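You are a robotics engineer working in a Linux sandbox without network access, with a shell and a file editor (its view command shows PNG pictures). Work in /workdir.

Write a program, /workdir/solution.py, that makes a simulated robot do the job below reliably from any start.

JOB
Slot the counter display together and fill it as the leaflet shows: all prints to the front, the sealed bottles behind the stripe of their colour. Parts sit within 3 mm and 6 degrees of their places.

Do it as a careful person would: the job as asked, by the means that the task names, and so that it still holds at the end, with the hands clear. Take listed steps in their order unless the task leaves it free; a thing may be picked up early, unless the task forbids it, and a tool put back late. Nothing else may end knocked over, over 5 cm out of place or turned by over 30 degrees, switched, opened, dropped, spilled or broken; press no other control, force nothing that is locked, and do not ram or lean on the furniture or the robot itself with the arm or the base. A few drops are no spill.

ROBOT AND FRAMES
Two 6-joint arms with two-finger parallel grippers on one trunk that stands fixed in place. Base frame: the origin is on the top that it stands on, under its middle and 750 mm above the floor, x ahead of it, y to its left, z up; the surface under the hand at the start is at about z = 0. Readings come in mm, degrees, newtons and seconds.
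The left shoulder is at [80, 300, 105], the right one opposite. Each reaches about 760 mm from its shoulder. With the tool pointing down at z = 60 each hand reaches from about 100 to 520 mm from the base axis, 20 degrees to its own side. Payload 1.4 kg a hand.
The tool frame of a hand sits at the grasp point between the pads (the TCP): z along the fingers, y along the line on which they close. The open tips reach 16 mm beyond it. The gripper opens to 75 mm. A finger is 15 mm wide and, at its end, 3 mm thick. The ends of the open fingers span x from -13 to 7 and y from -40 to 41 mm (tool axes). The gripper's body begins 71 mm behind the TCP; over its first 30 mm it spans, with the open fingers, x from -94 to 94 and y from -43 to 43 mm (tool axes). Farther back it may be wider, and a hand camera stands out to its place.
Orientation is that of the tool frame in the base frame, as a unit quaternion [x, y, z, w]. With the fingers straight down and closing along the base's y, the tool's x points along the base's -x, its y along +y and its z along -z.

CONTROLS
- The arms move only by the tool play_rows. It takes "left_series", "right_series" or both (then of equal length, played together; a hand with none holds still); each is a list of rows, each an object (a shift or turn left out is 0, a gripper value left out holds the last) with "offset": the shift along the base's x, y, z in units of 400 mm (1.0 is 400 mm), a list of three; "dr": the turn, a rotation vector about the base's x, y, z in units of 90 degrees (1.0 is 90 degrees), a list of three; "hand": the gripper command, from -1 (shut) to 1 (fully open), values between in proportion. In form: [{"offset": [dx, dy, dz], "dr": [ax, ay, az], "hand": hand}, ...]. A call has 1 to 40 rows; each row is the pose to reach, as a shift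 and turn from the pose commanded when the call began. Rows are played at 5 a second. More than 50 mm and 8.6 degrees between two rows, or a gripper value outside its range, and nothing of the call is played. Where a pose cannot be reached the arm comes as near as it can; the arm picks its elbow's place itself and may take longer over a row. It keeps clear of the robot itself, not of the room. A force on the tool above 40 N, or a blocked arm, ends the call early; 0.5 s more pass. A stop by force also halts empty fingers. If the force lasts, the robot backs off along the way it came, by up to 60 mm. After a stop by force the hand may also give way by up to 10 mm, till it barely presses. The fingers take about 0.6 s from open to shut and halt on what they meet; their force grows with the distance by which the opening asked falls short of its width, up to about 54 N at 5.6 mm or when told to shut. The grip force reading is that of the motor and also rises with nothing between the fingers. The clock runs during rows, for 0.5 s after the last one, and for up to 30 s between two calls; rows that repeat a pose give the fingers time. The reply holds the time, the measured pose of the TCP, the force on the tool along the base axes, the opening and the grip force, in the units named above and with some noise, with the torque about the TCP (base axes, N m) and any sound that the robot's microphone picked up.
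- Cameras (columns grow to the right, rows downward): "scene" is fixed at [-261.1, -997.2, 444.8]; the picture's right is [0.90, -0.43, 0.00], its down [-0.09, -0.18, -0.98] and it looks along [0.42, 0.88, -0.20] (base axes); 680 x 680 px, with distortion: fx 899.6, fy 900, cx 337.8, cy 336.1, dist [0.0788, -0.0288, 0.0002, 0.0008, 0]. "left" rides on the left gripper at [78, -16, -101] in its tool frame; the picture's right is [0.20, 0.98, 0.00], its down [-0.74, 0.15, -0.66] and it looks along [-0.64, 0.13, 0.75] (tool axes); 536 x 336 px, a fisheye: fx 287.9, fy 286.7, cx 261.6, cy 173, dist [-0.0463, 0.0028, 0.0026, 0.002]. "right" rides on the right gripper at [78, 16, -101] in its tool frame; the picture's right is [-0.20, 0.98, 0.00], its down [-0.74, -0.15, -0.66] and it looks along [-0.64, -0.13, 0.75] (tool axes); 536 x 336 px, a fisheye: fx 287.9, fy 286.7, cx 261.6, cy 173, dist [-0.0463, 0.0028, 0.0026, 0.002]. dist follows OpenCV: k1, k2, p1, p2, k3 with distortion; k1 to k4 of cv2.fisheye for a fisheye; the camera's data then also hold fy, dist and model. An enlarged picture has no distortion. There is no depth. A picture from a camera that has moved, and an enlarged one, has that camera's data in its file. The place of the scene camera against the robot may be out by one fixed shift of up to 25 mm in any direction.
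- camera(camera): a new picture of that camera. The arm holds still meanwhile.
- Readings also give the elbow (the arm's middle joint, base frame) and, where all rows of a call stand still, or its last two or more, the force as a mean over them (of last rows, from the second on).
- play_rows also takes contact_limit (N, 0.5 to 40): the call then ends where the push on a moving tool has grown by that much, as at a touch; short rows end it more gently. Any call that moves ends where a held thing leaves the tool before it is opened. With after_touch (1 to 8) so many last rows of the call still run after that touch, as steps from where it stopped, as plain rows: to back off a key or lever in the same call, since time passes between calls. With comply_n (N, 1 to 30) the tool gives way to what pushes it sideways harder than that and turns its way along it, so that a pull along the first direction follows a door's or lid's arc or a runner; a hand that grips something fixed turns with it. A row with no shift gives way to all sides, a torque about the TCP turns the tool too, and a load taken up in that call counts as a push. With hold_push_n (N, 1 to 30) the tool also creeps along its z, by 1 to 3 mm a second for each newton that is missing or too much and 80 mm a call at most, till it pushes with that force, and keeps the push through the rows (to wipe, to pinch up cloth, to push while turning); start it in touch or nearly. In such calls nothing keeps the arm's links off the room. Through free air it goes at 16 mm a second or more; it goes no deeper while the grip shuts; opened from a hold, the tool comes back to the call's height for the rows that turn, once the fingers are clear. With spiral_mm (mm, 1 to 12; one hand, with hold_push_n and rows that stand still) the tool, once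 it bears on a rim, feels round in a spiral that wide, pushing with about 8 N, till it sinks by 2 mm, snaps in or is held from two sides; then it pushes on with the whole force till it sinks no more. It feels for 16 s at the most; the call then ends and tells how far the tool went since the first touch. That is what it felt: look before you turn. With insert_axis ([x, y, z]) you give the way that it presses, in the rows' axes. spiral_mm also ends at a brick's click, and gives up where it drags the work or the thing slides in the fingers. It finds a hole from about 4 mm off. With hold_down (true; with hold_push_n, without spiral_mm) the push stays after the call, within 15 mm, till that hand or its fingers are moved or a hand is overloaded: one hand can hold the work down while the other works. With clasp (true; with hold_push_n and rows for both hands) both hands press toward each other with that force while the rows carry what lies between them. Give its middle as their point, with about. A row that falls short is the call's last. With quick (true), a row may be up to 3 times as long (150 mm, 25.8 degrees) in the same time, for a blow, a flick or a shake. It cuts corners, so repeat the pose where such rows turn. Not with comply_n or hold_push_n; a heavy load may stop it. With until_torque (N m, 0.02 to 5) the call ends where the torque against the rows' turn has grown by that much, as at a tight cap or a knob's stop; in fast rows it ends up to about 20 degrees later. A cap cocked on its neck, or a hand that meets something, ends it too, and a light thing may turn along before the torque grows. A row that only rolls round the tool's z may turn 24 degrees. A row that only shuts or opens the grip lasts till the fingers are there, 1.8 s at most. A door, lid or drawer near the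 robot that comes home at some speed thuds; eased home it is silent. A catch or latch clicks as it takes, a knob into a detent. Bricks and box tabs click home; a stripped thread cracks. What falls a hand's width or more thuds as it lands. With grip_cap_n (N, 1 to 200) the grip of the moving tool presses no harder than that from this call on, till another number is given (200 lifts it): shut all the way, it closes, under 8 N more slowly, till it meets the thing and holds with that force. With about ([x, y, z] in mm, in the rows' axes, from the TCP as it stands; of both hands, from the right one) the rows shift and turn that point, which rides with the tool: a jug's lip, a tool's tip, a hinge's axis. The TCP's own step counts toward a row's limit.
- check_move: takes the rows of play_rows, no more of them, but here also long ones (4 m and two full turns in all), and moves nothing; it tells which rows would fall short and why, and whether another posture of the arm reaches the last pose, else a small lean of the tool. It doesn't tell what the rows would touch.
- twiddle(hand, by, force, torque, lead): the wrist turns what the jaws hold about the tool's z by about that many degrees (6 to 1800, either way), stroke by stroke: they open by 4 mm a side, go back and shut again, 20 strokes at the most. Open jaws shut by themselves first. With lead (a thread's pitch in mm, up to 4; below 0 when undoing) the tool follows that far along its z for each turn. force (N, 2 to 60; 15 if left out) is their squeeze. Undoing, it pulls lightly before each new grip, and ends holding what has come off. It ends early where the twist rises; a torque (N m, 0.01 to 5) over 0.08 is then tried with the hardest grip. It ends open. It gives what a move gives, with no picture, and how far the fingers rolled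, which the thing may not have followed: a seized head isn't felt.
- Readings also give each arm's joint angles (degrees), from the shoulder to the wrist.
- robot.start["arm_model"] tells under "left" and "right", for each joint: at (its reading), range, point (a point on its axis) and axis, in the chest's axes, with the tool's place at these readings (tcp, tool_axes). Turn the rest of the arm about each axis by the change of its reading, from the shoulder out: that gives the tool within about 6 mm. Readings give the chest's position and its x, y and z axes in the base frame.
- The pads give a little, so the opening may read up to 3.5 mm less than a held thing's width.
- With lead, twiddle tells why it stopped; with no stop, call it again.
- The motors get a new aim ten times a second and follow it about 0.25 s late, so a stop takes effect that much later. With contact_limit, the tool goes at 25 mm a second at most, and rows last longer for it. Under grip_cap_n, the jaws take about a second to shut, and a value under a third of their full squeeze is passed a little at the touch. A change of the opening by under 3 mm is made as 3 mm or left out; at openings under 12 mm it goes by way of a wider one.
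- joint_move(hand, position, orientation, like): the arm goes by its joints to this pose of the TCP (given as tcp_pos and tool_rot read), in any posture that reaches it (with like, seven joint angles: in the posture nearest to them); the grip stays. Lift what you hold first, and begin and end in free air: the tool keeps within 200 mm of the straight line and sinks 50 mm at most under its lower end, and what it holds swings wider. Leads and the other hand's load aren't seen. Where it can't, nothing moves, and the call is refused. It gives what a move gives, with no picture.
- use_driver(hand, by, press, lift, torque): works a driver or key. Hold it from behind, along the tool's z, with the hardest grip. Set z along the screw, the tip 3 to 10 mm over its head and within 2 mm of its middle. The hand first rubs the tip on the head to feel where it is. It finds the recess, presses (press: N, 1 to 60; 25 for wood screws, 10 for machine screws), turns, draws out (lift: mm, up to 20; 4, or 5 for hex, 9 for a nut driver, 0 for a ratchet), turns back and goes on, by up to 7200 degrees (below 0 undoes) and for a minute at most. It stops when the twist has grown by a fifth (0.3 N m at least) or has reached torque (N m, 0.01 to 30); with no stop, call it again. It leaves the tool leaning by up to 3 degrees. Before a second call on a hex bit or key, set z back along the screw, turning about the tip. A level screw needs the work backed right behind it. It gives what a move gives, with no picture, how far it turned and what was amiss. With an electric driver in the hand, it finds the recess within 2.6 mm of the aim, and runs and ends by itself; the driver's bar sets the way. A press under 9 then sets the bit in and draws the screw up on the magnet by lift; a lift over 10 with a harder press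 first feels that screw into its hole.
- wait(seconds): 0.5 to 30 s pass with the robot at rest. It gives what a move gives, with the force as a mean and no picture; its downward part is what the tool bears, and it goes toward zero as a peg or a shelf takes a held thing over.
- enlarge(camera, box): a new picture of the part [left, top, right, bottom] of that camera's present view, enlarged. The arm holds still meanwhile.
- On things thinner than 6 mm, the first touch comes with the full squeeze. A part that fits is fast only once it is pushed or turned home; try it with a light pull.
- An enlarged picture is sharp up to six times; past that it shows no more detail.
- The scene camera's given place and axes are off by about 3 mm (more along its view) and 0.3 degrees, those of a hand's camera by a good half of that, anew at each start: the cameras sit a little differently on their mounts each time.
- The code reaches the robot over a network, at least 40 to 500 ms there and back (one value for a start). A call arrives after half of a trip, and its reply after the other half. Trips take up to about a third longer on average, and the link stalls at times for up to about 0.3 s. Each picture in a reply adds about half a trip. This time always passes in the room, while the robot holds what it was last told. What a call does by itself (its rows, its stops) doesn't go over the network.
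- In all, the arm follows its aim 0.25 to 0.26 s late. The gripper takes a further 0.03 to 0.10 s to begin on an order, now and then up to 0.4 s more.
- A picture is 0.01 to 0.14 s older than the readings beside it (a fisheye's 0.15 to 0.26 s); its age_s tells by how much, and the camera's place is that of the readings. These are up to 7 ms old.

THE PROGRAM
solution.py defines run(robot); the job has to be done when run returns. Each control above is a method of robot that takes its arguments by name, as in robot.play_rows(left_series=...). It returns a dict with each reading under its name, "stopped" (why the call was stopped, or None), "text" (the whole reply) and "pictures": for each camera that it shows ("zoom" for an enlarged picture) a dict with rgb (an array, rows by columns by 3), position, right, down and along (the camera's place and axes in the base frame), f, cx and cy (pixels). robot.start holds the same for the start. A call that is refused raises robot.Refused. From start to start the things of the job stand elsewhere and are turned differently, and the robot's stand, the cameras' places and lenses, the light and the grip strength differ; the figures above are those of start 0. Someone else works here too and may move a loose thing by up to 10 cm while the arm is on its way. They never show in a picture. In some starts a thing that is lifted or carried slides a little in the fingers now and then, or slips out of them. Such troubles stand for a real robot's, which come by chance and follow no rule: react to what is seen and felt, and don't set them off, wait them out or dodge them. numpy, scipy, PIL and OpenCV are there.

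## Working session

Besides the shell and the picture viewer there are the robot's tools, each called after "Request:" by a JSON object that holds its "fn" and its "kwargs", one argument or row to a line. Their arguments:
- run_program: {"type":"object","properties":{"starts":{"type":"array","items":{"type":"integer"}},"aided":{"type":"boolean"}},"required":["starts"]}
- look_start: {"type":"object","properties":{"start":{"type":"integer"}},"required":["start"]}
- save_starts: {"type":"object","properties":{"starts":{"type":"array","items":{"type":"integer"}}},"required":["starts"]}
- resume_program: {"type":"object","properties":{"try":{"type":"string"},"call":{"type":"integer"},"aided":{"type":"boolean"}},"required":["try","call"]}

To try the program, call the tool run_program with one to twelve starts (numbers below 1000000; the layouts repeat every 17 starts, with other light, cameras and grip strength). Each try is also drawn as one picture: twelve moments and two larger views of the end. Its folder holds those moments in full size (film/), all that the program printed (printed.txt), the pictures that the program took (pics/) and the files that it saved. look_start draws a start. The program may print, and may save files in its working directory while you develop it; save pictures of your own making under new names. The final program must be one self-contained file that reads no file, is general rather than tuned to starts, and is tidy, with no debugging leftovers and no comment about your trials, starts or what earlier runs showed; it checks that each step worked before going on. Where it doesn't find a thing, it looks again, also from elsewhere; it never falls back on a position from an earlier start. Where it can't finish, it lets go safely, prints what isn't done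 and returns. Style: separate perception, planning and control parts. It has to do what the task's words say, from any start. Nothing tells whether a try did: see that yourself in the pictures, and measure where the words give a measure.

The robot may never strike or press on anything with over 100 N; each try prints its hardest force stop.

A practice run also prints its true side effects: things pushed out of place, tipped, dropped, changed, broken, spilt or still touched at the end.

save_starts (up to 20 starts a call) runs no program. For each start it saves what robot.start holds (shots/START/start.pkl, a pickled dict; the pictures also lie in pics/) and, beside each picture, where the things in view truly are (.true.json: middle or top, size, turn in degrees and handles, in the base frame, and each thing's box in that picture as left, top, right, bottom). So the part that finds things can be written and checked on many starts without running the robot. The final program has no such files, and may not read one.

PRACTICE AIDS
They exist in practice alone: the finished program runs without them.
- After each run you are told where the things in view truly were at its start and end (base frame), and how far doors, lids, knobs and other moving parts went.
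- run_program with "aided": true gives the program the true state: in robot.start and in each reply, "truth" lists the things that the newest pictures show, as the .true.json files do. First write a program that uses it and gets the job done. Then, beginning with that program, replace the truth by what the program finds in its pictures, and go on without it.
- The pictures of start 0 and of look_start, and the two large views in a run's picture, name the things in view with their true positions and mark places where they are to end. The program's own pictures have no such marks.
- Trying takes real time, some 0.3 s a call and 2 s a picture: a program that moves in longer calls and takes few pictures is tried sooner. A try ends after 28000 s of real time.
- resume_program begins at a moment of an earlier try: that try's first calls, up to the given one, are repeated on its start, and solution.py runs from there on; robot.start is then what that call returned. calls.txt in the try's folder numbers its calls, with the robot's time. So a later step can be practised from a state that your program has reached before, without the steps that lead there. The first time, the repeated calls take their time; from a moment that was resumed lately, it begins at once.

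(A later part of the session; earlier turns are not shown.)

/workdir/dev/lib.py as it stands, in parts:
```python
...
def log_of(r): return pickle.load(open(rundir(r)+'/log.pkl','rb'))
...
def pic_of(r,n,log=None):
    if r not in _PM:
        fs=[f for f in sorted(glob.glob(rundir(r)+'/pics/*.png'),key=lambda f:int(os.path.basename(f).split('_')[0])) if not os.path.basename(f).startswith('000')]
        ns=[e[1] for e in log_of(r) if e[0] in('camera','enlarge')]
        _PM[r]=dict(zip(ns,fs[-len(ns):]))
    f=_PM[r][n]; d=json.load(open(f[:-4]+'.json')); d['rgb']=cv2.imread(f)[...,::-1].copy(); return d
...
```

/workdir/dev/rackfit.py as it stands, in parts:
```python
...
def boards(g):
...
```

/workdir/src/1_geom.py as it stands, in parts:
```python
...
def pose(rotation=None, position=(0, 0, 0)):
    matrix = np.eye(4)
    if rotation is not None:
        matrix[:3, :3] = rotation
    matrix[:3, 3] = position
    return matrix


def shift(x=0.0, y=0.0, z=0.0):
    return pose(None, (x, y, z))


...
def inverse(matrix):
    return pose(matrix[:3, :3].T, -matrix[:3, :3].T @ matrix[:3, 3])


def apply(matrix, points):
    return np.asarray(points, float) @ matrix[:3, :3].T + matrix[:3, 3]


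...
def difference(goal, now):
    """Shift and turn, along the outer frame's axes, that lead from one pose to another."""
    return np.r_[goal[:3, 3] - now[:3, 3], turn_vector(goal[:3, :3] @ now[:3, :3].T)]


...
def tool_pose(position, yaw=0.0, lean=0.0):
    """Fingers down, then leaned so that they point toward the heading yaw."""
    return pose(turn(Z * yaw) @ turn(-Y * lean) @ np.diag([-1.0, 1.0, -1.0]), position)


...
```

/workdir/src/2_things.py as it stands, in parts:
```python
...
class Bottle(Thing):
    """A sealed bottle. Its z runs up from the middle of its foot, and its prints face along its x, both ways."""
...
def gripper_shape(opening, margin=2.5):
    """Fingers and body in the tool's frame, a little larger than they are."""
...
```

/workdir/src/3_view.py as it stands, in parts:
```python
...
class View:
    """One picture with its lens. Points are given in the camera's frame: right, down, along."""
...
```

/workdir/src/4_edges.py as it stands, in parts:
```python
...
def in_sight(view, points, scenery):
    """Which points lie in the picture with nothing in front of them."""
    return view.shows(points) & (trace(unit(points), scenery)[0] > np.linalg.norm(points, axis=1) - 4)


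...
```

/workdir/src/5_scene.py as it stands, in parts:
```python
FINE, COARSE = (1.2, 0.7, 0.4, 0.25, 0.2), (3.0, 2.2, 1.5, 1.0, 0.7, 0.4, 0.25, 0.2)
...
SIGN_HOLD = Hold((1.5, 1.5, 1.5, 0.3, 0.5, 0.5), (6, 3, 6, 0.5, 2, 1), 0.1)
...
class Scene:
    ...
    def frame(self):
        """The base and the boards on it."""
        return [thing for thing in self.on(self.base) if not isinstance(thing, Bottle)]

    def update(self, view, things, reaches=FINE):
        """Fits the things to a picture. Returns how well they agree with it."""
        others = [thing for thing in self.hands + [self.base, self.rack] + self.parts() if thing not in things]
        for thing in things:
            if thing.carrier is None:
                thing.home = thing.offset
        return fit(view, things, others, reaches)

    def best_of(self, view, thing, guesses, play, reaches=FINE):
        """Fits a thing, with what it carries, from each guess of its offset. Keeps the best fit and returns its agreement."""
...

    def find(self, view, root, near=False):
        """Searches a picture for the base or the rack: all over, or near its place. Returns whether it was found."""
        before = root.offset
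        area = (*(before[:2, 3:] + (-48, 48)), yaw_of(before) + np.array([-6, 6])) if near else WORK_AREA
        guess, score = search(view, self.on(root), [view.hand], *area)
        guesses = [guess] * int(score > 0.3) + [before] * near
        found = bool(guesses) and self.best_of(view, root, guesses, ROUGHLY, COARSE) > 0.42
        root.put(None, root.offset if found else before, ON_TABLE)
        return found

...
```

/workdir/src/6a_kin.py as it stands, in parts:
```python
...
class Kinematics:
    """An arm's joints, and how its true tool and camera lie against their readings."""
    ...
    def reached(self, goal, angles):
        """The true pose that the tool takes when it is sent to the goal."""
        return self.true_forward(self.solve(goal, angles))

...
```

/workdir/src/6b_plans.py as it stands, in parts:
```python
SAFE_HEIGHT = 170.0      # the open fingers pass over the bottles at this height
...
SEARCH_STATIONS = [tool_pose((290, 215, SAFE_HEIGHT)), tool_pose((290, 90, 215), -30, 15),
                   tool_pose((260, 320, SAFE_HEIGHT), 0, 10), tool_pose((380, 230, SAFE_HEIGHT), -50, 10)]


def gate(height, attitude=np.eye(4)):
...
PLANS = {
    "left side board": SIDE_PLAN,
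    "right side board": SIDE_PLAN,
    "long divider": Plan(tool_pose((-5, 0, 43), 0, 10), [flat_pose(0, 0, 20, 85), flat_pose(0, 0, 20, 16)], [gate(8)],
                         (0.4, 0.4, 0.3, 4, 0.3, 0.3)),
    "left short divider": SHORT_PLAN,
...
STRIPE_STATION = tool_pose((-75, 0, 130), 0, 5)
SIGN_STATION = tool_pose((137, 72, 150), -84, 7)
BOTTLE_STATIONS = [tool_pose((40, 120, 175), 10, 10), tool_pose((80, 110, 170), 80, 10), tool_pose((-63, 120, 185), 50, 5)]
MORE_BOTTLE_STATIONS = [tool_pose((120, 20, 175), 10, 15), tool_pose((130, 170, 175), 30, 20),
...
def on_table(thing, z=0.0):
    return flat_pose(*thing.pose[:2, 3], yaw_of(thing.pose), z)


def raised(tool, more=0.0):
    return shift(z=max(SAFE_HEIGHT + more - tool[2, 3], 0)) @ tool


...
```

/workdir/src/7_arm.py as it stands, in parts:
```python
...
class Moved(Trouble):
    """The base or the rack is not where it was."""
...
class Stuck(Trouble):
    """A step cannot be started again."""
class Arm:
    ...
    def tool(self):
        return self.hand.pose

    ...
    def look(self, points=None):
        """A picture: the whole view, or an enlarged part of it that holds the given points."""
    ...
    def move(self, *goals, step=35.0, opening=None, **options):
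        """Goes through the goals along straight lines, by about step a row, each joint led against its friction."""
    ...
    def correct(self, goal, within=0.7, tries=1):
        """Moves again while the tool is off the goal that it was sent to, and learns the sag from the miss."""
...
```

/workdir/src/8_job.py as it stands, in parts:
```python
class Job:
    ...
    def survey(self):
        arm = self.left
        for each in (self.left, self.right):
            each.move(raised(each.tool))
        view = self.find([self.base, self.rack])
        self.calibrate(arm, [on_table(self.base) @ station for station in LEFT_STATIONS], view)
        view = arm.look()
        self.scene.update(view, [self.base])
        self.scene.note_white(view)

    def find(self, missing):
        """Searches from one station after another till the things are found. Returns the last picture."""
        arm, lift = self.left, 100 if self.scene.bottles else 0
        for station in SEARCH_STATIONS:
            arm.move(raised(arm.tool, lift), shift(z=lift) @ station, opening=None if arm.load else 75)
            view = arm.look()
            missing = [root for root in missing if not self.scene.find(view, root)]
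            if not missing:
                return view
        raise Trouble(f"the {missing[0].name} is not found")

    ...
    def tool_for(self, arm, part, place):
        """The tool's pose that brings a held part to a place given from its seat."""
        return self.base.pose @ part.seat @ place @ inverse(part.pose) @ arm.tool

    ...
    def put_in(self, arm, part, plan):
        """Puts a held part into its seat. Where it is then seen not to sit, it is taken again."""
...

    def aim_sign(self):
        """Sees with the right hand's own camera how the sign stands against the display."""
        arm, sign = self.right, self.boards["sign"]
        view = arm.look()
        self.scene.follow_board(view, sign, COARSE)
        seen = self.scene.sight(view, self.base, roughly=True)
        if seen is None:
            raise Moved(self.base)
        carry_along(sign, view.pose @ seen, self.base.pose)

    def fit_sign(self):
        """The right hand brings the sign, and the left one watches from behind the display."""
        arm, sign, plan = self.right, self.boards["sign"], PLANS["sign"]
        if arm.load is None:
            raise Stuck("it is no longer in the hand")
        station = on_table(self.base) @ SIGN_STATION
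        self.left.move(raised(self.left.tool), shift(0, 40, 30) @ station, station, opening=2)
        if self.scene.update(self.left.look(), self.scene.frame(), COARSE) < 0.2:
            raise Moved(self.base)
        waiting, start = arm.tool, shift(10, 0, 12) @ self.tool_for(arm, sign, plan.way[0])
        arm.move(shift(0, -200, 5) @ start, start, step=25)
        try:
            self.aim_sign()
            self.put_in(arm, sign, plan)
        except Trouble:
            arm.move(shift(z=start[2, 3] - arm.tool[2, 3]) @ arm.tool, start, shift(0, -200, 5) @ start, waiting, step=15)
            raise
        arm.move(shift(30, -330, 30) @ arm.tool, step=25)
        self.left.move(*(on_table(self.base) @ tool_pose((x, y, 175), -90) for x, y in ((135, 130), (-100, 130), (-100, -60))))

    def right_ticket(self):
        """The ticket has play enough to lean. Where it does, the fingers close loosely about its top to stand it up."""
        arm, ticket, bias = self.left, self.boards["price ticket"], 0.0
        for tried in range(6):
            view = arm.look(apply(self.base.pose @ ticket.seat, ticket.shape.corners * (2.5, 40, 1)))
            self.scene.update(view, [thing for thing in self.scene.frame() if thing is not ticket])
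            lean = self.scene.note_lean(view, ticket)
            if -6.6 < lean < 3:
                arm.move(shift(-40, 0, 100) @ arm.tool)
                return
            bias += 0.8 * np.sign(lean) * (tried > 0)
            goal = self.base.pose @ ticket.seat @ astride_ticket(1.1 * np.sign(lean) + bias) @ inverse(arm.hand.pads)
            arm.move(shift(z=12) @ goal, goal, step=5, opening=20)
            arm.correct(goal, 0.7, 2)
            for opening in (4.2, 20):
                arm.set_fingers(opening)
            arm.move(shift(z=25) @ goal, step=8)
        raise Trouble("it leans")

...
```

```bash
cd /workdir && cat src/7_arm.py dev/hooks.py dev/lib.py dev/t43.py build.sh; ls runs | tail -30
```

```text
# ======================================================================================
# Control
# ======================================================================================

class Trouble(Exception):
    """A step could not be done."""


class Moved(Trouble):
    """The base or the rack is not where it was."""

    def __init__(self, thing):
        super().__init__(f"the {thing.name} is not where it was")
        self.thing = thing


class Slipped(Trouble):
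    """A held part has left the fingers."""


class Stuck(Trouble):
    """A step cannot be started again."""


class Arm:
    """One arm with its gripper and camera. All poses given to it and read from it are true ones."""

    FRICTION = np.array([0.25, 0.15, 0.52, 0.31, 0.28, 0.3])   # degrees by which a joint stops short of its aim
    LOAD_FRICTION = np.array([0, 0.06, 0, 0.15, 0.1, 0])       # and so much more for each N m that it bears
    BACKLASH = np.array([0.15, 0, 0, 0, 0, 0.07])              # degrees by which a link trails its motor

    def __init__(self, robot, side):
        self.robot, self.side = robot, side
        self.kinematics = Kinematics(robot.start, side)
        self.lens = View(robot.start["pictures"][side])
        self.hand = Gripper()
        self.aim = self.read_pose(robot.start)                   # the pose last commanded, as it would be read
        self.mount = inverse(self.aim) @ self.lens.read_pose
        self.angles = self.wanted = np.array(robot.start[side + "_joint angles"])[JOINTS]
        self.sag = np.zeros(6)                                   # by how much each joint's aim has to lead at rest
        self.tip = np.eye(4)                                     # the point of the tool or its load that leads
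        self.load, self.load_opening = None, 0.0
        self.taken_at = self.taken_from = None                   # where the tool and its load were at the grip
        self.take(robot.start)

    @property
    def tool(self):
        return self.hand.pose

    def read_pose(self, reply):
        return pose(Rotation.from_quat(reply[self.side + "_tool_rot"]).as_matrix(), reply[self.side + "_tcp_pos"])

    def take(self, reply):
        """Takes in the readings of a reply."""
        motors, read = np.array(reply[self.side + "_joint angles"])[JOINTS], self.read_pose(reply)
        tool, slope = self.kinematics.jacobian(motors)
        self.motors = motors + np.linalg.solve(slope.T @ slope + 4 * np.eye(6), slope.T @ difference(read, tool))
        self.angles = np.clip(self.angles, self.motors - self.BACKLASH, self.motors + self.BACKLASH)
        self.opening = reply[self.side + "_opening"]
        self.hand.shape = gripper_shape(self.opening)
        self.locate(read @ self.mount)

    def locate(self, read_camera):
        kinematics = self.kinematics
        self.read_camera = kinematics.forward(self.angles) @ inverse(kinematics.forward(self.motors)) @ read_camera
        self.camera = kinematics.true_camera(self.angles, self.read_camera)
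        self.hand.offset = kinematics.true_tool(self.angles, self.read_camera @ inverse(self.mount))

    def look(self, points=None):
        """A picture: the whole view, or an enlarged part of it that holds the given points."""
        if points is None:
            picture = self.robot.camera(camera=self.side)["pictures"][self.side]
        else:
            size = np.array([self.lens.width, self.lens.height])
            pixels = np.clip(self.lens.project(apply(inverse(self.camera), points)), 0, size)
            side = int(np.clip(np.ptp(pixels, axis=0).max() + 24, 100, size.min()))
            corner = np.clip((pixels.min(axis=0) + pixels.max(axis=0) - side) / 2, 0, size - side).astype(int)
            picture = self.robot.enlarge(camera=self.side, box=np.r_[corner, corner + side].tolist())["pictures"]["zoom"]
        view = View(picture)
        self.locate(view.read_pose)
        view.pose, view.hand = self.camera, copy(self.hand)
        return view

    def play(self, aims, opening=None, **options):
        """Commands the poses, one a row. Returns whether they were played to the end."""
        for first in range(0, len(aims), 40):
            part = aims[first:first + 40]
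            rows = [{"offset": list(six[:3] / 400), "dr": list(six[3:] / 90)}
                    for six in (difference(aim, self.aim) for aim in part)]
            if opening is not None:
                rows[0]["hand"] = float(np.clip(opening / 37.5 - 1, -1, 1))
            reply = self.robot.play_rows(**{self.side + "_series": rows}, **options)
            self.take(reply)
            self.aim = self.read_pose(reply) if reply["stopped"] else part[-1]
            if self.load is not None and self.opening < self.load_opening / 2:
                self.load.put(*self.taken_from)
                self.load, self.tip = None, np.eye(4)
                raise Slipped("it slipped out of the fingers")
            if reply["stopped"]:
                return False
            if any("out of reach" in key for key in reply):
                self.rest_here(reply)
                return False
        return True

    def rest_here(self, reply):
        """After rows that fell short, makes the pose reached the pose commanded."""
        try:
            self.take(self.robot.joint_move(hand=self.side, position=reply[self.side + "_tcp_pos"],
                                            orientation=reply[self.side + "_tool_rot"]))
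        except self.robot.Refused:
            pass
        self.aim = self.read_pose(reply)

    def move(self, *goals, step=35.0, opening=None, **options):
        """Goes through the goals along straight lines, by about step a row, each joint led against its friction."""
        kinematics = self.kinematics
        aims, last, angles, lead = [self.aim], self.tool @ self.tip, self.angles, np.zeros(6)
        for goal in goals:
            six = difference(goal @ self.tip, last)
            count = int(np.ceil(max(np.linalg.norm(six[:3]) / step, np.linalg.norm(six[3:]) / 6.5, 0.01)))
            for k in range(1, count + 1):
                between = moved(last, six * k / count) @ inverse(self.tip)
                before, angles = angles, kinematics.solve(between, angles, self.tip)
                lead = np.clip(lead + (angles - before) / 0.2, -1, 1)
                friction = self.FRICTION + self.LOAD_FRICTION * np.abs(np.r_[0, kinematics.weight_torques(angles), 0])
                aim = kinematics.forward(angles + self.sag + lead * (friction + self.BACKLASH))
                aims += rows_between(aims[-1], aim)
            last = goal @ self.tip
        self.wanted, self.angles = angles, angles - lead
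        return self.play(aims[1:] + aims[-1:], opening, **options)

    def correct(self, goal, within=0.7, tries=1):
        """Moves again while the tool is off the goal that it was sent to, and learns the sag from the miss."""
        for _ in range(tries):
            six = difference(self.kinematics.true_forward(self.wanted) @ self.tip, self.tool @ self.tip)
            if max(np.linalg.norm(six[:3]), 1.5 * np.linalg.norm(six[3:])) < within:
                return
            self.learn()
            self.move(goal)

    def learn(self):
        miss = self.wanted - self.angles
        self.sag = np.clip(self.sag + 0.6 * np.clip(miss, -0.8, 0.8), -1.3, 1.3)

    def set_fingers(self, opening, **options):
        self.play([self.aim] * 2, opening, **options)

    def grip(self, part):
        """Shuts the fingers on a part. Returns whether they hold something of its thickness; if not, they open again."""
        opening = self.opening
        self.set_fingers(0, grip_cap_n=part.squeeze)
        if self.opening < 0.35 or abs(self.opening + 1 - part.thickness) > 1 + part.thickness / 8:
            self.set_fingers(opening)
            return False
        self.load, self.load_opening = part, self.opening
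        self.taken_at, self.taken_from = self.tool, (part.carrier, part.offset, part.play)
        held = inverse(self.tool) @ part.pose
        part.put(self.hand, self.hand.flatten(held) if isinstance(part, Board) else held, JUST_TAKEN)
        return True

    def release(self):
        self.load, self.tip = None, np.eye(4)
        self.set_fingers(self.load_opening + 12)

    def lead_with(self, part):
        """From now on the part's foot keeps to the way that is asked, where the tool cannot."""
        self.tip = shift(*(inverse(self.tool) @ part.pose)[:3, 3])


def rows_between(start, end):
    """Poses from start to end, no farther apart than a row may go."""
    six = difference(end, start)
    count = int(np.ceil(max(np.linalg.norm(six[:3]) / 48, np.linalg.norm(six[3:]) / 8.3, 0.01)))
    return [moved(start, six * k / count) for k in range(1, count + 1)]


# ---------------- development hooks (not part of the final program) ----------------
import pickle, traceback, time as _time, base64, os
np.set_printoptions(precision=1, suppress=True, linewidth=200)
LOG = []
RESUME = globals().get('RESUME'); STOP = globals().get('STOP')
class Recorder:
    def __init__(s, robot, first=0):
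        s._r = robot; s.start = robot.start; s.Refused = robot.Refused; s.n = first; s.last = robot.start
        LOG.append(('start', s.n, {}, s._strip(robot.start)))
    def _strip(s, r):
        r = dict(r); r['pictures'] = {k: {a: b for a, b in v.items() if a != 'rgb'} for k, v in r.get('pictures', {}).items()}; return r
    def truth(s, things):
        things = things.get('things', things) if isinstance(things, dict) else things
        try:
            line = '; '.join('%s %s y%s t%s' % (_ab(t['name']), ','.join('%g' % v for v in t.get('centre', ())), t.get('yaw'), t.get('tilt')) for t in things)
        except Exception: line = str(things)[:300]
        _tr.write('%d %s\n' % (s.n, line)); _tr.flush()
    def __getattr__(s, name):
        def call(**kw):
            s.n += 1
            r = getattr(s._r, name)(**kw)
            for p in r.get('pictures', {}).values(): p['call'] = s.n
            LOG.append((name, s.n, kw, s._strip(r)))
            if 'time_s' in r: s.last = r
            if r.get('stopped'): say('  STOPPED', s.n, r['stopped'], r['text'][:200])
            if 'truth' in r: s.truth(r['truth'])
            for k in r:
                if 'reach' in k or 'sound' in k or 'slip' in k: say('  NOTE', s.n, k, r[k])
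            return r
        return call
_out = open('trace.txt', 'w'); _tr = open('truth.txt', 'w')
def say(*a):
    print(*a, file=_out); _out.flush()
_view_init = View.__init__
def _vi(s, picture):
    _view_init(s, picture); s.call = picture.get('call', 0)
View.__init__ = _vi
def _state(t):
    return dict(name=t.name, pose=t.pose, home=t.home, offset=t.offset, play=t.play, carrier=None if t.carrier is None else t.carrier.name,
                opening=2 * (np.abs(t.shape.solids[1].corners[:, 1]).max() - 27.5) if t.name == 'gripper' else None)
_fit = fit
def _ab(n): return ''.join(w[0] for w in n.split()) if ' ' in n else n
def fit(view, things, others, reaches):
    before = [_state(t) for t in things]
    q = _fit(view, things, others, reaches)
    LOG.append(('fit', view.call, dict(camera=view.pose, before=before, after=[_state(t) for t in things], others=[_state(t) for t in others], reaches=reaches), q))
    if not _quiet: say('  fit', view.call, things[0].name, six_of(things[0].pose), len(things), '%.2f' % q)
    return q
def _wrap(cls, name, after):
    f = getattr(cls, name, None)
    if f is None: return
    def g(self, *a, **k):
        r = f(self, *a, **k); after(self, r, *a, **k); return r
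    setattr(cls, name, g)
def _watched(job, r, arm, part, *a, **k):
    P = job.place_of(part); holder = job.right if part.carrier is job.right.hand else job.left
    say('    at', (apply(P, part.foot) - part.foot).ravel(), 'rot', six_of(P)[3:], 'hand', six_of(inverse(part.pose) @ holder.tool @ pose(np.diag([-1., 1, -1]))), 'F', np.array(ROBOT.last[holder.side + '_contact_force']))
_wrap(Job, 'watch', _watched)
_best_of = Scene.best_of
def best_of(sc, view, part, guesses, play, *a):
    global _quiet; _quiet = True
    r = _best_of(sc, view, part, guesses, play, *a); _quiet = False
    say('  best_of', view.call, _ab(part.name), len(guesses), '%.2f' % r, 'play %g' % play[0], six_of(inverse(part.seat) @ part.offset) if part.carrier is sc.base else six_of(inverse(guesses[0]) @ part.offset)); return r
Scene.best_of = best_of; _quiet = False
_wrap(Gripper, 'note_plane', lambda h, r, *a: say('    plane', np.array(h.planes[-1])[[1, 3, 5]].round(2).tolist(), np.median(h.planes, 0)[[1, 3, 5]].round(2).tolist()))
_wrap(Job, 'sits', lambda job, r, part, *a: say('  SITS', _ab(part.name), r))
_wrap(Scene, 'note_lean', lambda sc, r, *a: say('  LEAN', r))
_wrap(Scene, 'note_stripes', lambda sc, r, *a: say('  stripes', r, sc.stripes))
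_wrap(Scene, 'find', lambda sc, r, view, root, near=False: say('  FIND', 'near' * near, root.name, r, six_of(root.pose)))
_search = search
def search(*a):
    r = _search(*a); say('    search', six_of(r[0]), '%.2f' % r[1]); return r
_pass_gate = Job.pass_gate
def pass_gate(job, arm, part, over, inside, within):
    n = ROBOT.n; _pass_gate(job, arm, part, over, inside, within); say('  GATE', _ab(part.name), '%.0f' % (inside[2, 3] + 10), 'calls', ROBOT.n - n)
Job.pass_gate = pass_gate
_wrap(Arm, 'move', lambda arm, r, *g, **k: say('  move', ROBOT.n, arm.side[0], arm.tool[:3, 3].round(), 'miss', difference(arm.tool, g[-1]), 'dq', (arm.angles - arm.wanted).round(1), 'sag', arm.sag))
_wrap(Arm, 'grip', lambda arm, r, *g, **k: say('  grip', ROBOT.n, arm.side[0], arm.opening, np.array(ROBOT.last[arm.side + '_contact_force'])))
_wrap(Job, 'calibrate', lambda job, r, arm, *g, **k: say('  calibrated', arm.kinematics.errors, six_of(job.base.pose), six_of(job.rack.pose)))
_wrap(Scene, 'note_bottles', lambda sc, r, *a: say('  bottles', [(b.kind, b.pose[:2, 3].round().tolist()) for b in sc.bottles if b.carrier is None]))
_read_print = read_print
def read_print(view, bottle, others):
    r = _read_print(view, bottle, others); say('    print %.1f doubt %.2f yaw %.1f' % (*r, yaw_of(bottle.pose) + r[0])); return r
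_spot = spot_bottles
def spot_bottles(*a):
    r = _spot(*a); say('    spots', ' '.join('%s%.2f(%d,%d)' % (k[0], s, x, y) for s, k, x, y in r[:9])); return r
def _seats(job):
    pass
def _things(job):
    return [job.base, job.rack, job.left.hand, job.right.hand] + job.scene.parts()
def _save(job, k):
    T = _things(job)
    d = dict(new=1, white=job.scene.white, stripes=job.scene.stripes, loads=[a.load and T.index(a.load) for a in (job.left, job.right)], step=k, call=ROBOT.n, start=START, bottles=[b.kind for b in job.scene.bottles],
             things=[(None if t.carrier is None else T.index(t.carrier), {a: b for a, b in vars(t).items() if a not in ('shape', 'carrier')}) for t in T],
             arms=[dict({a: b for a, b in vars(arm).items() if isinstance(b, (np.ndarray, float, list))}, errors=arm.kinematics.errors) for arm in (job.left, job.right)],
             job={a: b for a, b in vars(job).items() if isinstance(b, (np.ndarray, float, int))})
    pickle.dump(d, open('ck%d.pkl' % k, 'wb'))
def _load(job, d, reply):
    job.scene.bottles[:] = [Bottle(c) for c in d['bottles']]
    T = _things(job)
    for t, (c, v) in zip(T, d['things']):
        vars(t).update({a: b for a, b in v.items() if a in ('home', 'offset', 'play', 'planes') or t in job.scene.bottles}); t.carrier = None if c is None else T[c]
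    for arm, v in zip((job.left, job.right), d['arms']):
        v = dict(v); v.setdefault('tip', np.eye(4)); arm.kinematics.set_errors(v.pop('errors')); vars(arm).update(v); arm.take(reply)
    for arm in (job.left, job.right):
        if 'new' not in d:
            for t in T:
                if t.carrier is arm.hand: t.home = t.offset = inverse(arm.tool) @ arm.camera @ t.offset
        arm.taken_from = (job.rack, job.boards['sign'].in_rack, IN_RACK)
        arm.load = ([t for t in T if t.carrier is arm.hand] + [None])[0]
        if arm.load is not None and arm.taken_at is None: arm.load_opening = arm.opening; arm.taken_at = arm.tool
    job.scene.stripes = d.get('stripes', {})
    vars(job).update(d['job']); job.scene.white = d.get('white', np.array([160., 165, 160]))
_steps = Job.steps
def _dev_steps(job):
    steps = _steps(job); first = 0
    if RESUME:
        _load(job, CK, NOW); first = CK['step'] + 1
    def wrapped(k, name, step):
        def f():
            say('STEP', k, name, 'call', ROBOT.n, 't', ROBOT.last['time_s'])
            try: step()
            except Trouble as e: say('  TROUBLE', ROBOT.n, repr(e)); raise
            except Exception: say(traceback.format_exc()); raise
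            _save(job, k); _seats(job)
        return f
    return [(name, wrapped(k, name, step)) for k, (name, step) in enumerate(steps)][first:STOP]
Job.steps = _dev_steps
_run = run
def run(robot):
    global ROBOT, START, CK, NOW
    ROBOT = Recorder(robot); NOW = START = robot.start
    if RESUME:
        CK = pickle.loads(base64.b64decode(RESUME)); START = CK['start']; ROBOT.start = dict(START, pictures={k: dict(v, rgb=v['rgb'] if v['rgb'] is not None else np.zeros(v['size'], np.uint8)) for k, v in START['pictures'].items()}); ROBOT.n = CK['call']
    START = dict(START, pictures={k: dict(v, rgb=None, size=v['rgb'].shape if v['rgb'] is not None else v['size']) for k, v in START['pictures'].items() if k != 'scene'})
    try: _run(ROBOT)
    except Exception: print(traceback.format_exc()[-600:])
    say('END call', ROBOT.n, 't', ROBOT.last['time_s'], 'cpu', _time.process_time())
    pickle.dump(LOG, open('log.pkl', 'wb'))
import glob,os,sys,json,pickle
def load_src(g, upto='9'):
    for f in sorted(glob.glob('/workdir/src/*.py')):
        if os.path.basename(f)[0]<=upto: exec(compile(open(f).read(),f,'exec'),g)
load_src(globals())
sys.path.append('/workdir'); from mont import mont
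np.set_printoptions(precision=2,suppress=True,linewidth=200)
def rundir(r): return sorted(glob.glob(f'/workdir/runs/{r}'))[-1]
def log_of(r): return pickle.load(open(rundir(r)+'/log.pkl','rb'))
_PM={}
def pic_of(r,n,log=None):
    if r not in _PM:
        fs=[f for f in sorted(glob.glob(rundir(r)+'/pics/*.png'),key=lambda f:int(os.path.basename(f).split('_')[0])) if not os.path.basename(f).startswith('000')]
        ns=[e[1] for e in log_of(r) if e[0] in('camera','enlarge')]
        _PM[r]=dict(zip(ns,fs[-len(ns):]))
    f=_PM[r][n]; d=json.load(open(f[:-4]+'.json')); d['rgb']=cv2.imread(f)[...,::-1].copy(); return d
def bright(v,sc=1):
    im=np.clip(255*(v.rgb[...,::-1]/255)**.7,0,255).astype(np.uint8)
    return cv2.resize(im,None,fx=sc,fy=sc,interpolation=cv2.INTER_CUBIC)
def dots(im,px,col,sc=1,r=4):
    for a,c in zip(px,col if isinstance(col,list) else [col]*len(px)):
        if np.all(np.abs(a)<5000): cv2.circle(im,tuple(((a+.5)*sc*4-2).astype(int)),r,c,-1,cv2.LINE_AA,2)
_S={}
def shape_of(s):
    if not _S:
        _S.update({k:b.shape for k,b in kit().items()}); _S['base']=base_shape(); _S['rack']=rack_shape()
    if s['name']=='gripper': return gripper_shape(s['opening'])
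    if s['name'] not in _S: _S[s['name']]=Bottle(s['name'].split()[0]).shape
    return _S[s['name']]
def rebuild(states,others):
    T={}
    for s in states:
        t=Thing(s['name'],shape_of(s)); t.home,t.offset,t.play=s['home'],s['offset'],s['play']; T[s['name']+str(len(T))]=(t,s)
    for t,s in T.values():
        if s['carrier']:
            c=[u for u,q in T.values() if q['name']==s['carrier']]
            if c: t.carrier=c[0]
            else: t.carrier=Thing(s['carrier'],None); t.carrier.offset=s['pose']@inverse(s['offset'])
    O=[]
    for s in others:
        t=Thing(s['name'],shape_of(s)); t.offset=s['pose']; O.append(t)
    return [t for t,s in T.values()],O
def overlay(v,things,others,sc=1):
    im=bright(v,sc); eye=inverse(v.pose); P={t:eye@t.pose for t in things+others}; scn=[(t.shape,P[t]) for t in things+others]
    for t in things:
        e=Edges(v,t.shape,P[t],scn,max(2,np.radians(.25)*v.focal[0])); er=e.errors(eye@t.pose); w=max(0.8,np.radians(.1)*v.focal[0])
        dots(im,v.project(apply(eye@t.pose,e.points)),[(0,255,0) if abs(a)<w and b>0 else (0,0,255) for a,b in zip(er,e.weights)],sc,int(3+sc))
    return im
def fit_at(r,n,which='after',log=None):
    e=[e for e in (log or log_of(r)) if e[0]=='fit' and e[1]==n]; e=e[-1] if which=='after' else e[0]
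    v=View(pic_of(r,n)); v.pose=e[2]['camera']; return (v,*rebuild(e[2][which],e[2]['others']),e)
def plot(curves,xl,yl,title='',size=260,grid=.5):
    im=np.full((size,size,3),255,np.uint8); f=lambda x,y:np.c_[(np.array(x)-xl[0])/(xl[1]-xl[0])*size,(yl[1]-np.array(y))/(yl[1]-yl[0])*size].round().astype(np.int32)
    for g in np.arange(-100,100)*grid:
        for p in (f([g,g],yl),f(xl,[g,g])): cv2.polylines(im,[p],False,(150,)*3 if g==0 else (225,)*3)
    for (x,y),c in zip(curves,[(200,0,0),(0,0,200),(0,140,0),(0,140,200),(160,0,160),(0,0,0)]*9):
        p=f(x,y); cv2.polylines(im,[p],False,c,1,cv2.LINE_AA)
        for a in p: cv2.circle(im,tuple(a),2,c,-1)
    cv2.putText(im,title,(5,15),0,.5,(0,0,0)); cv2.rectangle(im,(0,0),(size-1,size-1),(0,0,0)); return im
if __name__=='__main__':
    r=sys.argv[1]; sc=float(sys.argv[2]); L=log_of(r); ims=[]
    for n in sys.argv[3:]:
        v,T,O,e=fit_at(r,int(n),log=L); im=overlay(v,T,O,sc); cv2.putText(im,n,(5,18),0,.6,(0,255,255),2); ims.append(im)
    mont('/workdir/v/a.png',ims,min(len(ims),max(1,int(1700//ims[0].shape[1]))),ims[0].shape[1])
# which station shows the hovering sign against the display best
from lib import *
r='023_start2'; L=log_of(r)
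e=[e for e in L if e[0]=='fit' and e[1]==426][0]; S,O=rebuild(e[2]['before'],e[2]['others']); sign=S[0]
ck=pickle.load(open('/workdir/runs/021_start2/ck13.pkl','rb')); kin=Kinematics(ck['start'],'left'); kin.set_errors(ck['arms'][0]['errors'])
v=View(pic_of(r,424)); e0=[e for e in L if e[0]=='fit' and e[1]==424][0]; lg=[o for o in e0[2]['others'] if o['name']=='gripper'][0]['pose']; mount=inverse(lg)@e0[2]['camera']
base=[o for o in O if o.name=='base'][0]; left=[o for o in O if o.name=='gripper'][0]
frame=[o for o in O if o.name=='base' or ('board' in o.name or 'divider' in o.name)]
View.find_steps=lambda s,p,n,c,e,r:(np.zeros(len(p)),np.full(len(p),20.))
def cov(tool,opening,rest=None):
    left.offset=tool; left.shape=gripper_shape(opening); v.pose=tool@mount; eye=inverse(v.pose); scn=[(t.shape,eye@t.pose) for t in O+S]
    def info(t):
        E=Edges(v,t.shape,eye@t.pose,scn,2); return E.equations(eye@t.pose,1.0)[0]*0.5,len(E.points)
    Hs,ns=info(sign); Hb=np.diag(1/np.array([4,4,4,.6,.6,.6])**2); nb=0
    for t in frame:
        if 'divider' in t.name: continue
        H,n=info(t); A=carried_motion(inverse(base.pose)@t.pose); Hb+=A.T@H@A*(1 if t is base else .3); nb+=n
    A=carried_motion(inverse(base.pose)@sign.pose)
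    C=np.linalg.inv(Hs+np.diag(1/np.array([8,8,8,2,2,2.])**2))+A@np.linalg.inv(Hb)@A.T
    return np.sqrt(np.diag(C)),ns,nb
if __name__=='__main__':
    B=on_table(base); R=[]
    for nm,st,op in (('near',SIGN_STATION,2),('far',tool_pose((137,150,150),-84,36),2)): print(nm,cov(kin.reached(B@st,kin.rest),op))
    for x,y in ((-110,0),(-110,70),(-100,130),(-60,130),(-60,170),(-10,140),(-10,190),(137,120),(137,170),(110,200)):
      for z in (150,200):
        aim=np.degrees(np.arctan2(-y,60-x))
        for dy in (-25,0,25):
          for lean in (15,30,45):
            g=B@tool_pose((x,y,z),aim+dy,lean); t=kin.reached(g,kin.rest); m=difference(t,g)
            if np.linalg.norm(m[:3])>3 or np.linalg.norm(m[3:])>6: continue
            for op in (2,75):
                c,ns,nb=cov(t,op); R.append((np.linalg.norm(c*(1,1,1,4,3,2)),x,y,z,round(aim+dy),lean,op,c,ns,nb))
    for a in sorted(R,key=lambda a:a[0])[:25]: print('%.2f'%a[0],*a[1:])
#!/bin/sh
# build.sh final | build.sh [STOP [RUN STEP]]
cd /workdir; cat src/*.py > solution.py
if [ "$1" != final ]; then
  echo "STOP = ${1:-None}" >> solution.py
  [ -n "$2" ] && python3 -c "
import base64,pickle,glob,sys
f=sorted(glob.glob('runs/$2/ck$3.pkl'))[-1]; b=open(f,'rb').read()
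print('RESUME =',base64.b64encode(b)); print(f,'call',pickle.loads(b)['call'],file=sys.stderr)" >> solution.py
  cat dev/hooks.py >> solution.py
fi
python3 -m py_compile solution.py
012_start2
013_start0
013_start1
013_start3
013_start4
014_start0
014_start1
014_start8
015_start15
015_start5
015_start8
016_start1
017_start1
018_start1
019_start1
020_start1
021_start0
021_start10
021_start11
021_start12
021_start2
021_start3
021_start4
021_start5
021_start6
021_start7
021_start8
021_start9
022_start2
023_start2
```

```bash
cd /workdir && python3 - <<'E'
import re
p='src/8_job.py'; s=open(p).read()
a=s.index('    def aim_sign(self):'); b=s.index('    def right_ticket(self):')
s=s[:a]+'''    def fit_sign(self):
        """The right hand brings the sign, and the left one watches: first from afar, then from behind the display."""
        arm, sign, plan = self.right, self.boards["sign"], PLANS["sign"]
        if arm.load is None:
            raise Stuck("it is no longer in the hand")
        afar, *way_round = (on_table(self.base) @ station for station in SIGN_STATIONS)
        self.left.move(raised(self.left.tool), afar, opening=2)
        if self.scene.update(self.left.look(), self.scene.frame(), COARSE) < 0.2:
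            raise Moved(self.base)
        waiting, start = arm.tool, shift(10, 0, 12) @ self.tool_for(arm, sign, plan.way[0])
        arm.move(shift(0, -200, 5) @ start, start, step=25)
        arm.correct(start, 2, 2)
        try:
            self.scene.find_sign(self.left.look())
            self.left.move(*way_round)
            self.put_in(arm, sign, plan)
        except Trouble:
            arm.move(shift(z=start[2, 3] - arm.tool[2, 3]) @ arm.tool, start, shift(0, -200, 5) @ start, waiting, step=15)
            raise
        arm.move(shift(30, -330, 30) @ arm.tool, step=25)
        self.left.move(*(on_table(self.base) @ station for station in WAY_TO_FRONT))

'''+s[b:]
open(p,'w').write(s)
p='src/6b_plans.py'; s=open(p).read()
s=s.replace('''SIGN_STATION = tool_pose((137, 72, 150), -84, 7)
''','''SIGN_STATIONS = [tool_pose((-40, 135, 200), -29, 45), tool_pose((40, 190, 185), -50, 25),
                 tool_pose((137, 170, 175), -84, 10), tool_pose((137, 72, 150), -84, 7)]
WAY_TO_FRONT = [tool_pose((x, y, 175), -90) for x, y in ((135, 130), (-100, 130), (-100, -60))]
''')
open(p,'w').write(s)
p='src/5_scene.py'; s=open(p).read()
s=s.replace('''    def find(self, view, root, near=False):''','''    def find_sign(self, view):
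        """Finds the sign in the other hand, which is known only roughly against the one that looks."""
        sign = self.boards["sign"]
        guesses = [sign.offset @ shift(*by * axis) for axis in (X, Y, Z) for by in (-5, 5)]
        self.best_of(view, sign, guesses, (8, 8, 8, 2, 2, 2), COARSE)
        sign.play = np.array(SIGN_HOLD.play)

    def find(self, view, root, near=False):''')
open(p,'w').write(s)
E
cat > dev/t44.py <<'E'
# what high stations show of the table
from lib import *
ck=pickle.load(open('/workdir/runs/021_start2/ck13.pkl','rb')); kin=Kinematics(ck['start'],'left')
r='023_start2'; L=log_of(r); v=View(pic_of(r,424)); e0=[e for e in L if e[0]=='fit' and e[1]==424][0]; lg=[o for o in e0[2]['others'] if o['name']=='gripper'][0]['pose']; mount=inverse(lg)@e0[2]['camera']
G=gripper_shape(20); B=Bottle('rose').shape
def seen(tool,cx,cy):
    eye=inverse(tool@mount); P=apply(eye,np.mgrid[cx-82:cx+63:12,cy-85:cy+86:12,10:11].reshape(3,-1).T)
    return in_sight(v,P,[(G,eye@tool),(B,eye@tool@pose(np.diag([-1.,1,-1]))@shift(z=-114))]).mean()
R=[]
for x in (170,210,250,290):
  for y in (120,180,240,300,360,420):
    for yaw in (-90,-60,-30,0,30,60,90):
        g=tool_pose((x,y,270),yaw,0); t=kin.reached(g,kin.rest); m=difference(t,g)
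        if np.linalg.norm(m[:3])>3: continue
        c=[seen(t,293+dx,250+dy) for dx,dy in ((0,0),(90,0),(-90,0),(0,90),(0,-90))]
        R.append((np.mean(c),x,y,yaw,m[3:].round(),np.round(c,2)))
for a in sorted(R,key=lambda a:-a[0])[:20]: print('%.2f'%a[0],*a[1:])
E
cd dev && OMP_NUM_THREADS=1 python3 t44.py; cd ..; ./build.sh None 021_start2 13
```

```text
0.98 170 120 0 [-22. -15.   0.] [1.   0.99 0.96 1.   0.97]
0.97 170 420 -30 [ 18. -28.  -1.] [1.   1.   0.89 0.98 0.97]
0.95 290 120 30 [-14. -17.   1.] [1.   0.95 0.95 1.   0.85]
0.95 290 420 -60 [ 10. -20.  -1.] [1.   0.87 0.99 0.95 0.93]
0.94 210 120 0 [-18. -16.   0.] [1.   1.   0.78 1.   0.92]
0.93 210 420 -30 [ 15. -24.   0.] [1.   1.   0.77 0.93 0.94]
0.92 250 120 30 [-15. -17.   1.] [1.   0.69 1.   1.   0.92]
0.90 170 180 0 [-23. -23.  -1.] [0.99 1.   0.69 1.   0.84]
0.90 250 420 -60 [ 12. -22.  -0.] [1.   0.66 1.   0.99 0.85]
0.87 250 360 -60 [  5. -27.   0.] [0.99 0.84 0.88 0.64 1.  ]
0.86 250 420 -30 [ 12. -22.  -0.] [0.98 1.   0.61 0.78 0.91]
0.85 290 360 -60 [  5. -24.  -0.] [0.97 0.92 0.82 0.55 1.  ]
0.85 210 120 30 [-18. -16.   0.] [0.98 0.42 1.   1.   0.84]
0.84 210 180 30 [-15. -24.  -0.] [0.98 0.59 0.88 1.   0.74]
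0.82 250 120 0 [-16. -17.   1.] [0.93 1.   0.49 0.98 0.72]
0.82 210 420 -60 [ 15. -24.   1.] [1.   0.48 1.   0.98 0.62]
0.81 250 180 30 [-12. -22.   0.] [0.96 0.73 0.75 1.   0.61]
0.81 290 180 60 [-10. -20.   1.] [0.99 0.47 1.   0.87 0.7 ]
0.77 290 360 -90 [  4. -23.  -0.] [0.94 0.4  1.   0.87 0.64]
0.76 170 120 -30 [-22. -15.   0.] [0.88 1.   0.32 0.73 0.87]runs/021_start2/ck13.pkl call 422
```

```bash
cd /workdir && python3 - <<'E'
p='src/8_job.py'; s=open(p).read()
s=s.replace('''        arm, lift = self.left, 100 if self.scene.bottles else 0
        for station in SEARCH_STATIONS:
            arm.move(raised(arm.tool, lift), shift(z=lift) @ station, opening=None if arm.load else 75)
''','''        arm = self.left
        for station in HIGH_SEARCH_STATIONS if self.scene.bottles else SEARCH_STATIONS:
            arm.move(raised(arm.tool, station[2, 3]), station, opening=None if arm.load else 75)
''')
open(p,'w').write(s)
p='src/6b_plans.py'; s=open(p).read()
s=s.replace('''tool_pose((380, 230, SAFE_HEIGHT), -50, 10)]
''','''tool_pose((380, 230, SAFE_HEIGHT), -50, 10)]
HIGH_SEARCH_STATIONS = [tool_pose((290, 420, 270), -60), tool_pose((290, 120, 270), 30), tool_pose((170, 120, 270))]
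''')
s=s.replace('''def raised(tool, more=0.0):
    return shift(z=max(SAFE_HEIGHT + more - tool[2, 3], 0)) @ tool''','''def raised(tool, height=SAFE_HEIGHT):
    return shift(z=max(height - tool[2, 3], 0)) @ tool''')
open(p,'w').write(s)
E
./build.sh None 021_start2 13
```

```text
runs/021_start2/ck13.pkl call 422
```

Request:
{"fn": "resume_program", "kwargs": {
  "try": "021_start2",
  "call": 422,
  "aided": true
}}

```text
start 2: the program ran to its end; ended at 851 s after 109 calls; force stops 0; side effects: none; picture: runs/024_start2/film.png
truly, at the start (base frame, mm): price ticket middle [234.0, 90.0, 24.0], turned -90.0 degrees; short divider middle [266.0, 90.0, 33.0], turned -90.0 degrees; short divider middle [300.0, 90.0, 33.0], turned -90.0 degrees; long divider middle [335.0, 90.0, 33.0], turned -90.0 degrees; striped front board middle [369.0, 90.0, 34.0], turned -90.0 degrees; sloped side board middle [403.0, 90.0, 51.0], turned -90.0 degrees; sloped side board middle [437.0, 90.0, 51.0], turned -90.0 degrees; tall sign board middle [474.0, 90.0, 101.0], turned -90.0 degrees; sealed lemon spray middle [355.0, 531.0, 64.0], turned 8.0 degrees; sealed mint spray middle [225.0, 512.0, 64.0], turned 58.0 degrees; sealed rose spray middle [300.0, 457.0, 64.0], turned 108.0 degrees; sealed lemon spray middle [234.0, 447.0, 64.0], turned 158.0 degrees; sealed mint spray middle [459.0, 425.0, 60.0], turned 144.0 degrees; sealed rose spray middle [290.0, 522.0, 64.0], turned -102.0 degrees; dust cap middle [395.0, -198.0, 112.0], turned 40.0 degrees; black spray button middle [395.0, -198.0, 113.0], slid to -0.0 (shut 0.0, open 6.0)
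truly, at the end (base frame, mm): price ticket middle [223.0, 291.0, 28.0], turned -90.0 degrees; short divider middle [292.0, 268.0, 37.0], turned -1.0 degrees; short divider middle [292.0, 312.0, 37.0], turned 0.0 degrees; long divider middle [292.0, 290.0, 37.0], turned -90.0 degrees; striped front board middle [247.0, 291.0, 38.0], turned -90.0 degrees; sloped side board middle [293.0, 358.0, 55.0], turned 0.0 degrees; sloped side board middle [293.0, 222.0, 55.0], turned 0.0 degrees; tall sign board middle [337.0, 290.0, 105.0], turned -90.0 degrees; sealed lemon spray middle [314.0, 333.0, 80.0], turned -1.0 degrees; sealed mint spray middle [314.0, 288.0, 80.0], turned -1.0 degrees; sealed rose spray middle [269.0, 245.0, 80.0], turned 5.0 degrees; sealed lemon spray middle [270.0, 335.0, 80.0], turned 179.0 degrees; sealed mint spray middle [269.0, 290.0, 80.0], turned 180.0 degrees; sealed rose spray middle [314.0, 244.0, 80.0], turned -179.0 degrees; dust cap middle [395.0, -198.0, 112.0], turned 40.0 degrees; black spray button middle [395.0, -198.0, 113.0], slid to -0.0 (shut 0.0, open 6.0)
truly, parts that move: black spray button slides from 0 (shut) to 6 (open) mm: -0 at the start, -0 to -0 on the way, -0 at the end; white spray button slides from 0 (shut) to 6 (open) mm: -0 at the start, -0 to -0 on the way, -0 at the end; pink spray button slides from 0 (shut) to 6 (open) mm: -0 at the start, -0 to -0 on the way, -0 at the end
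The display is put together and filled.
```

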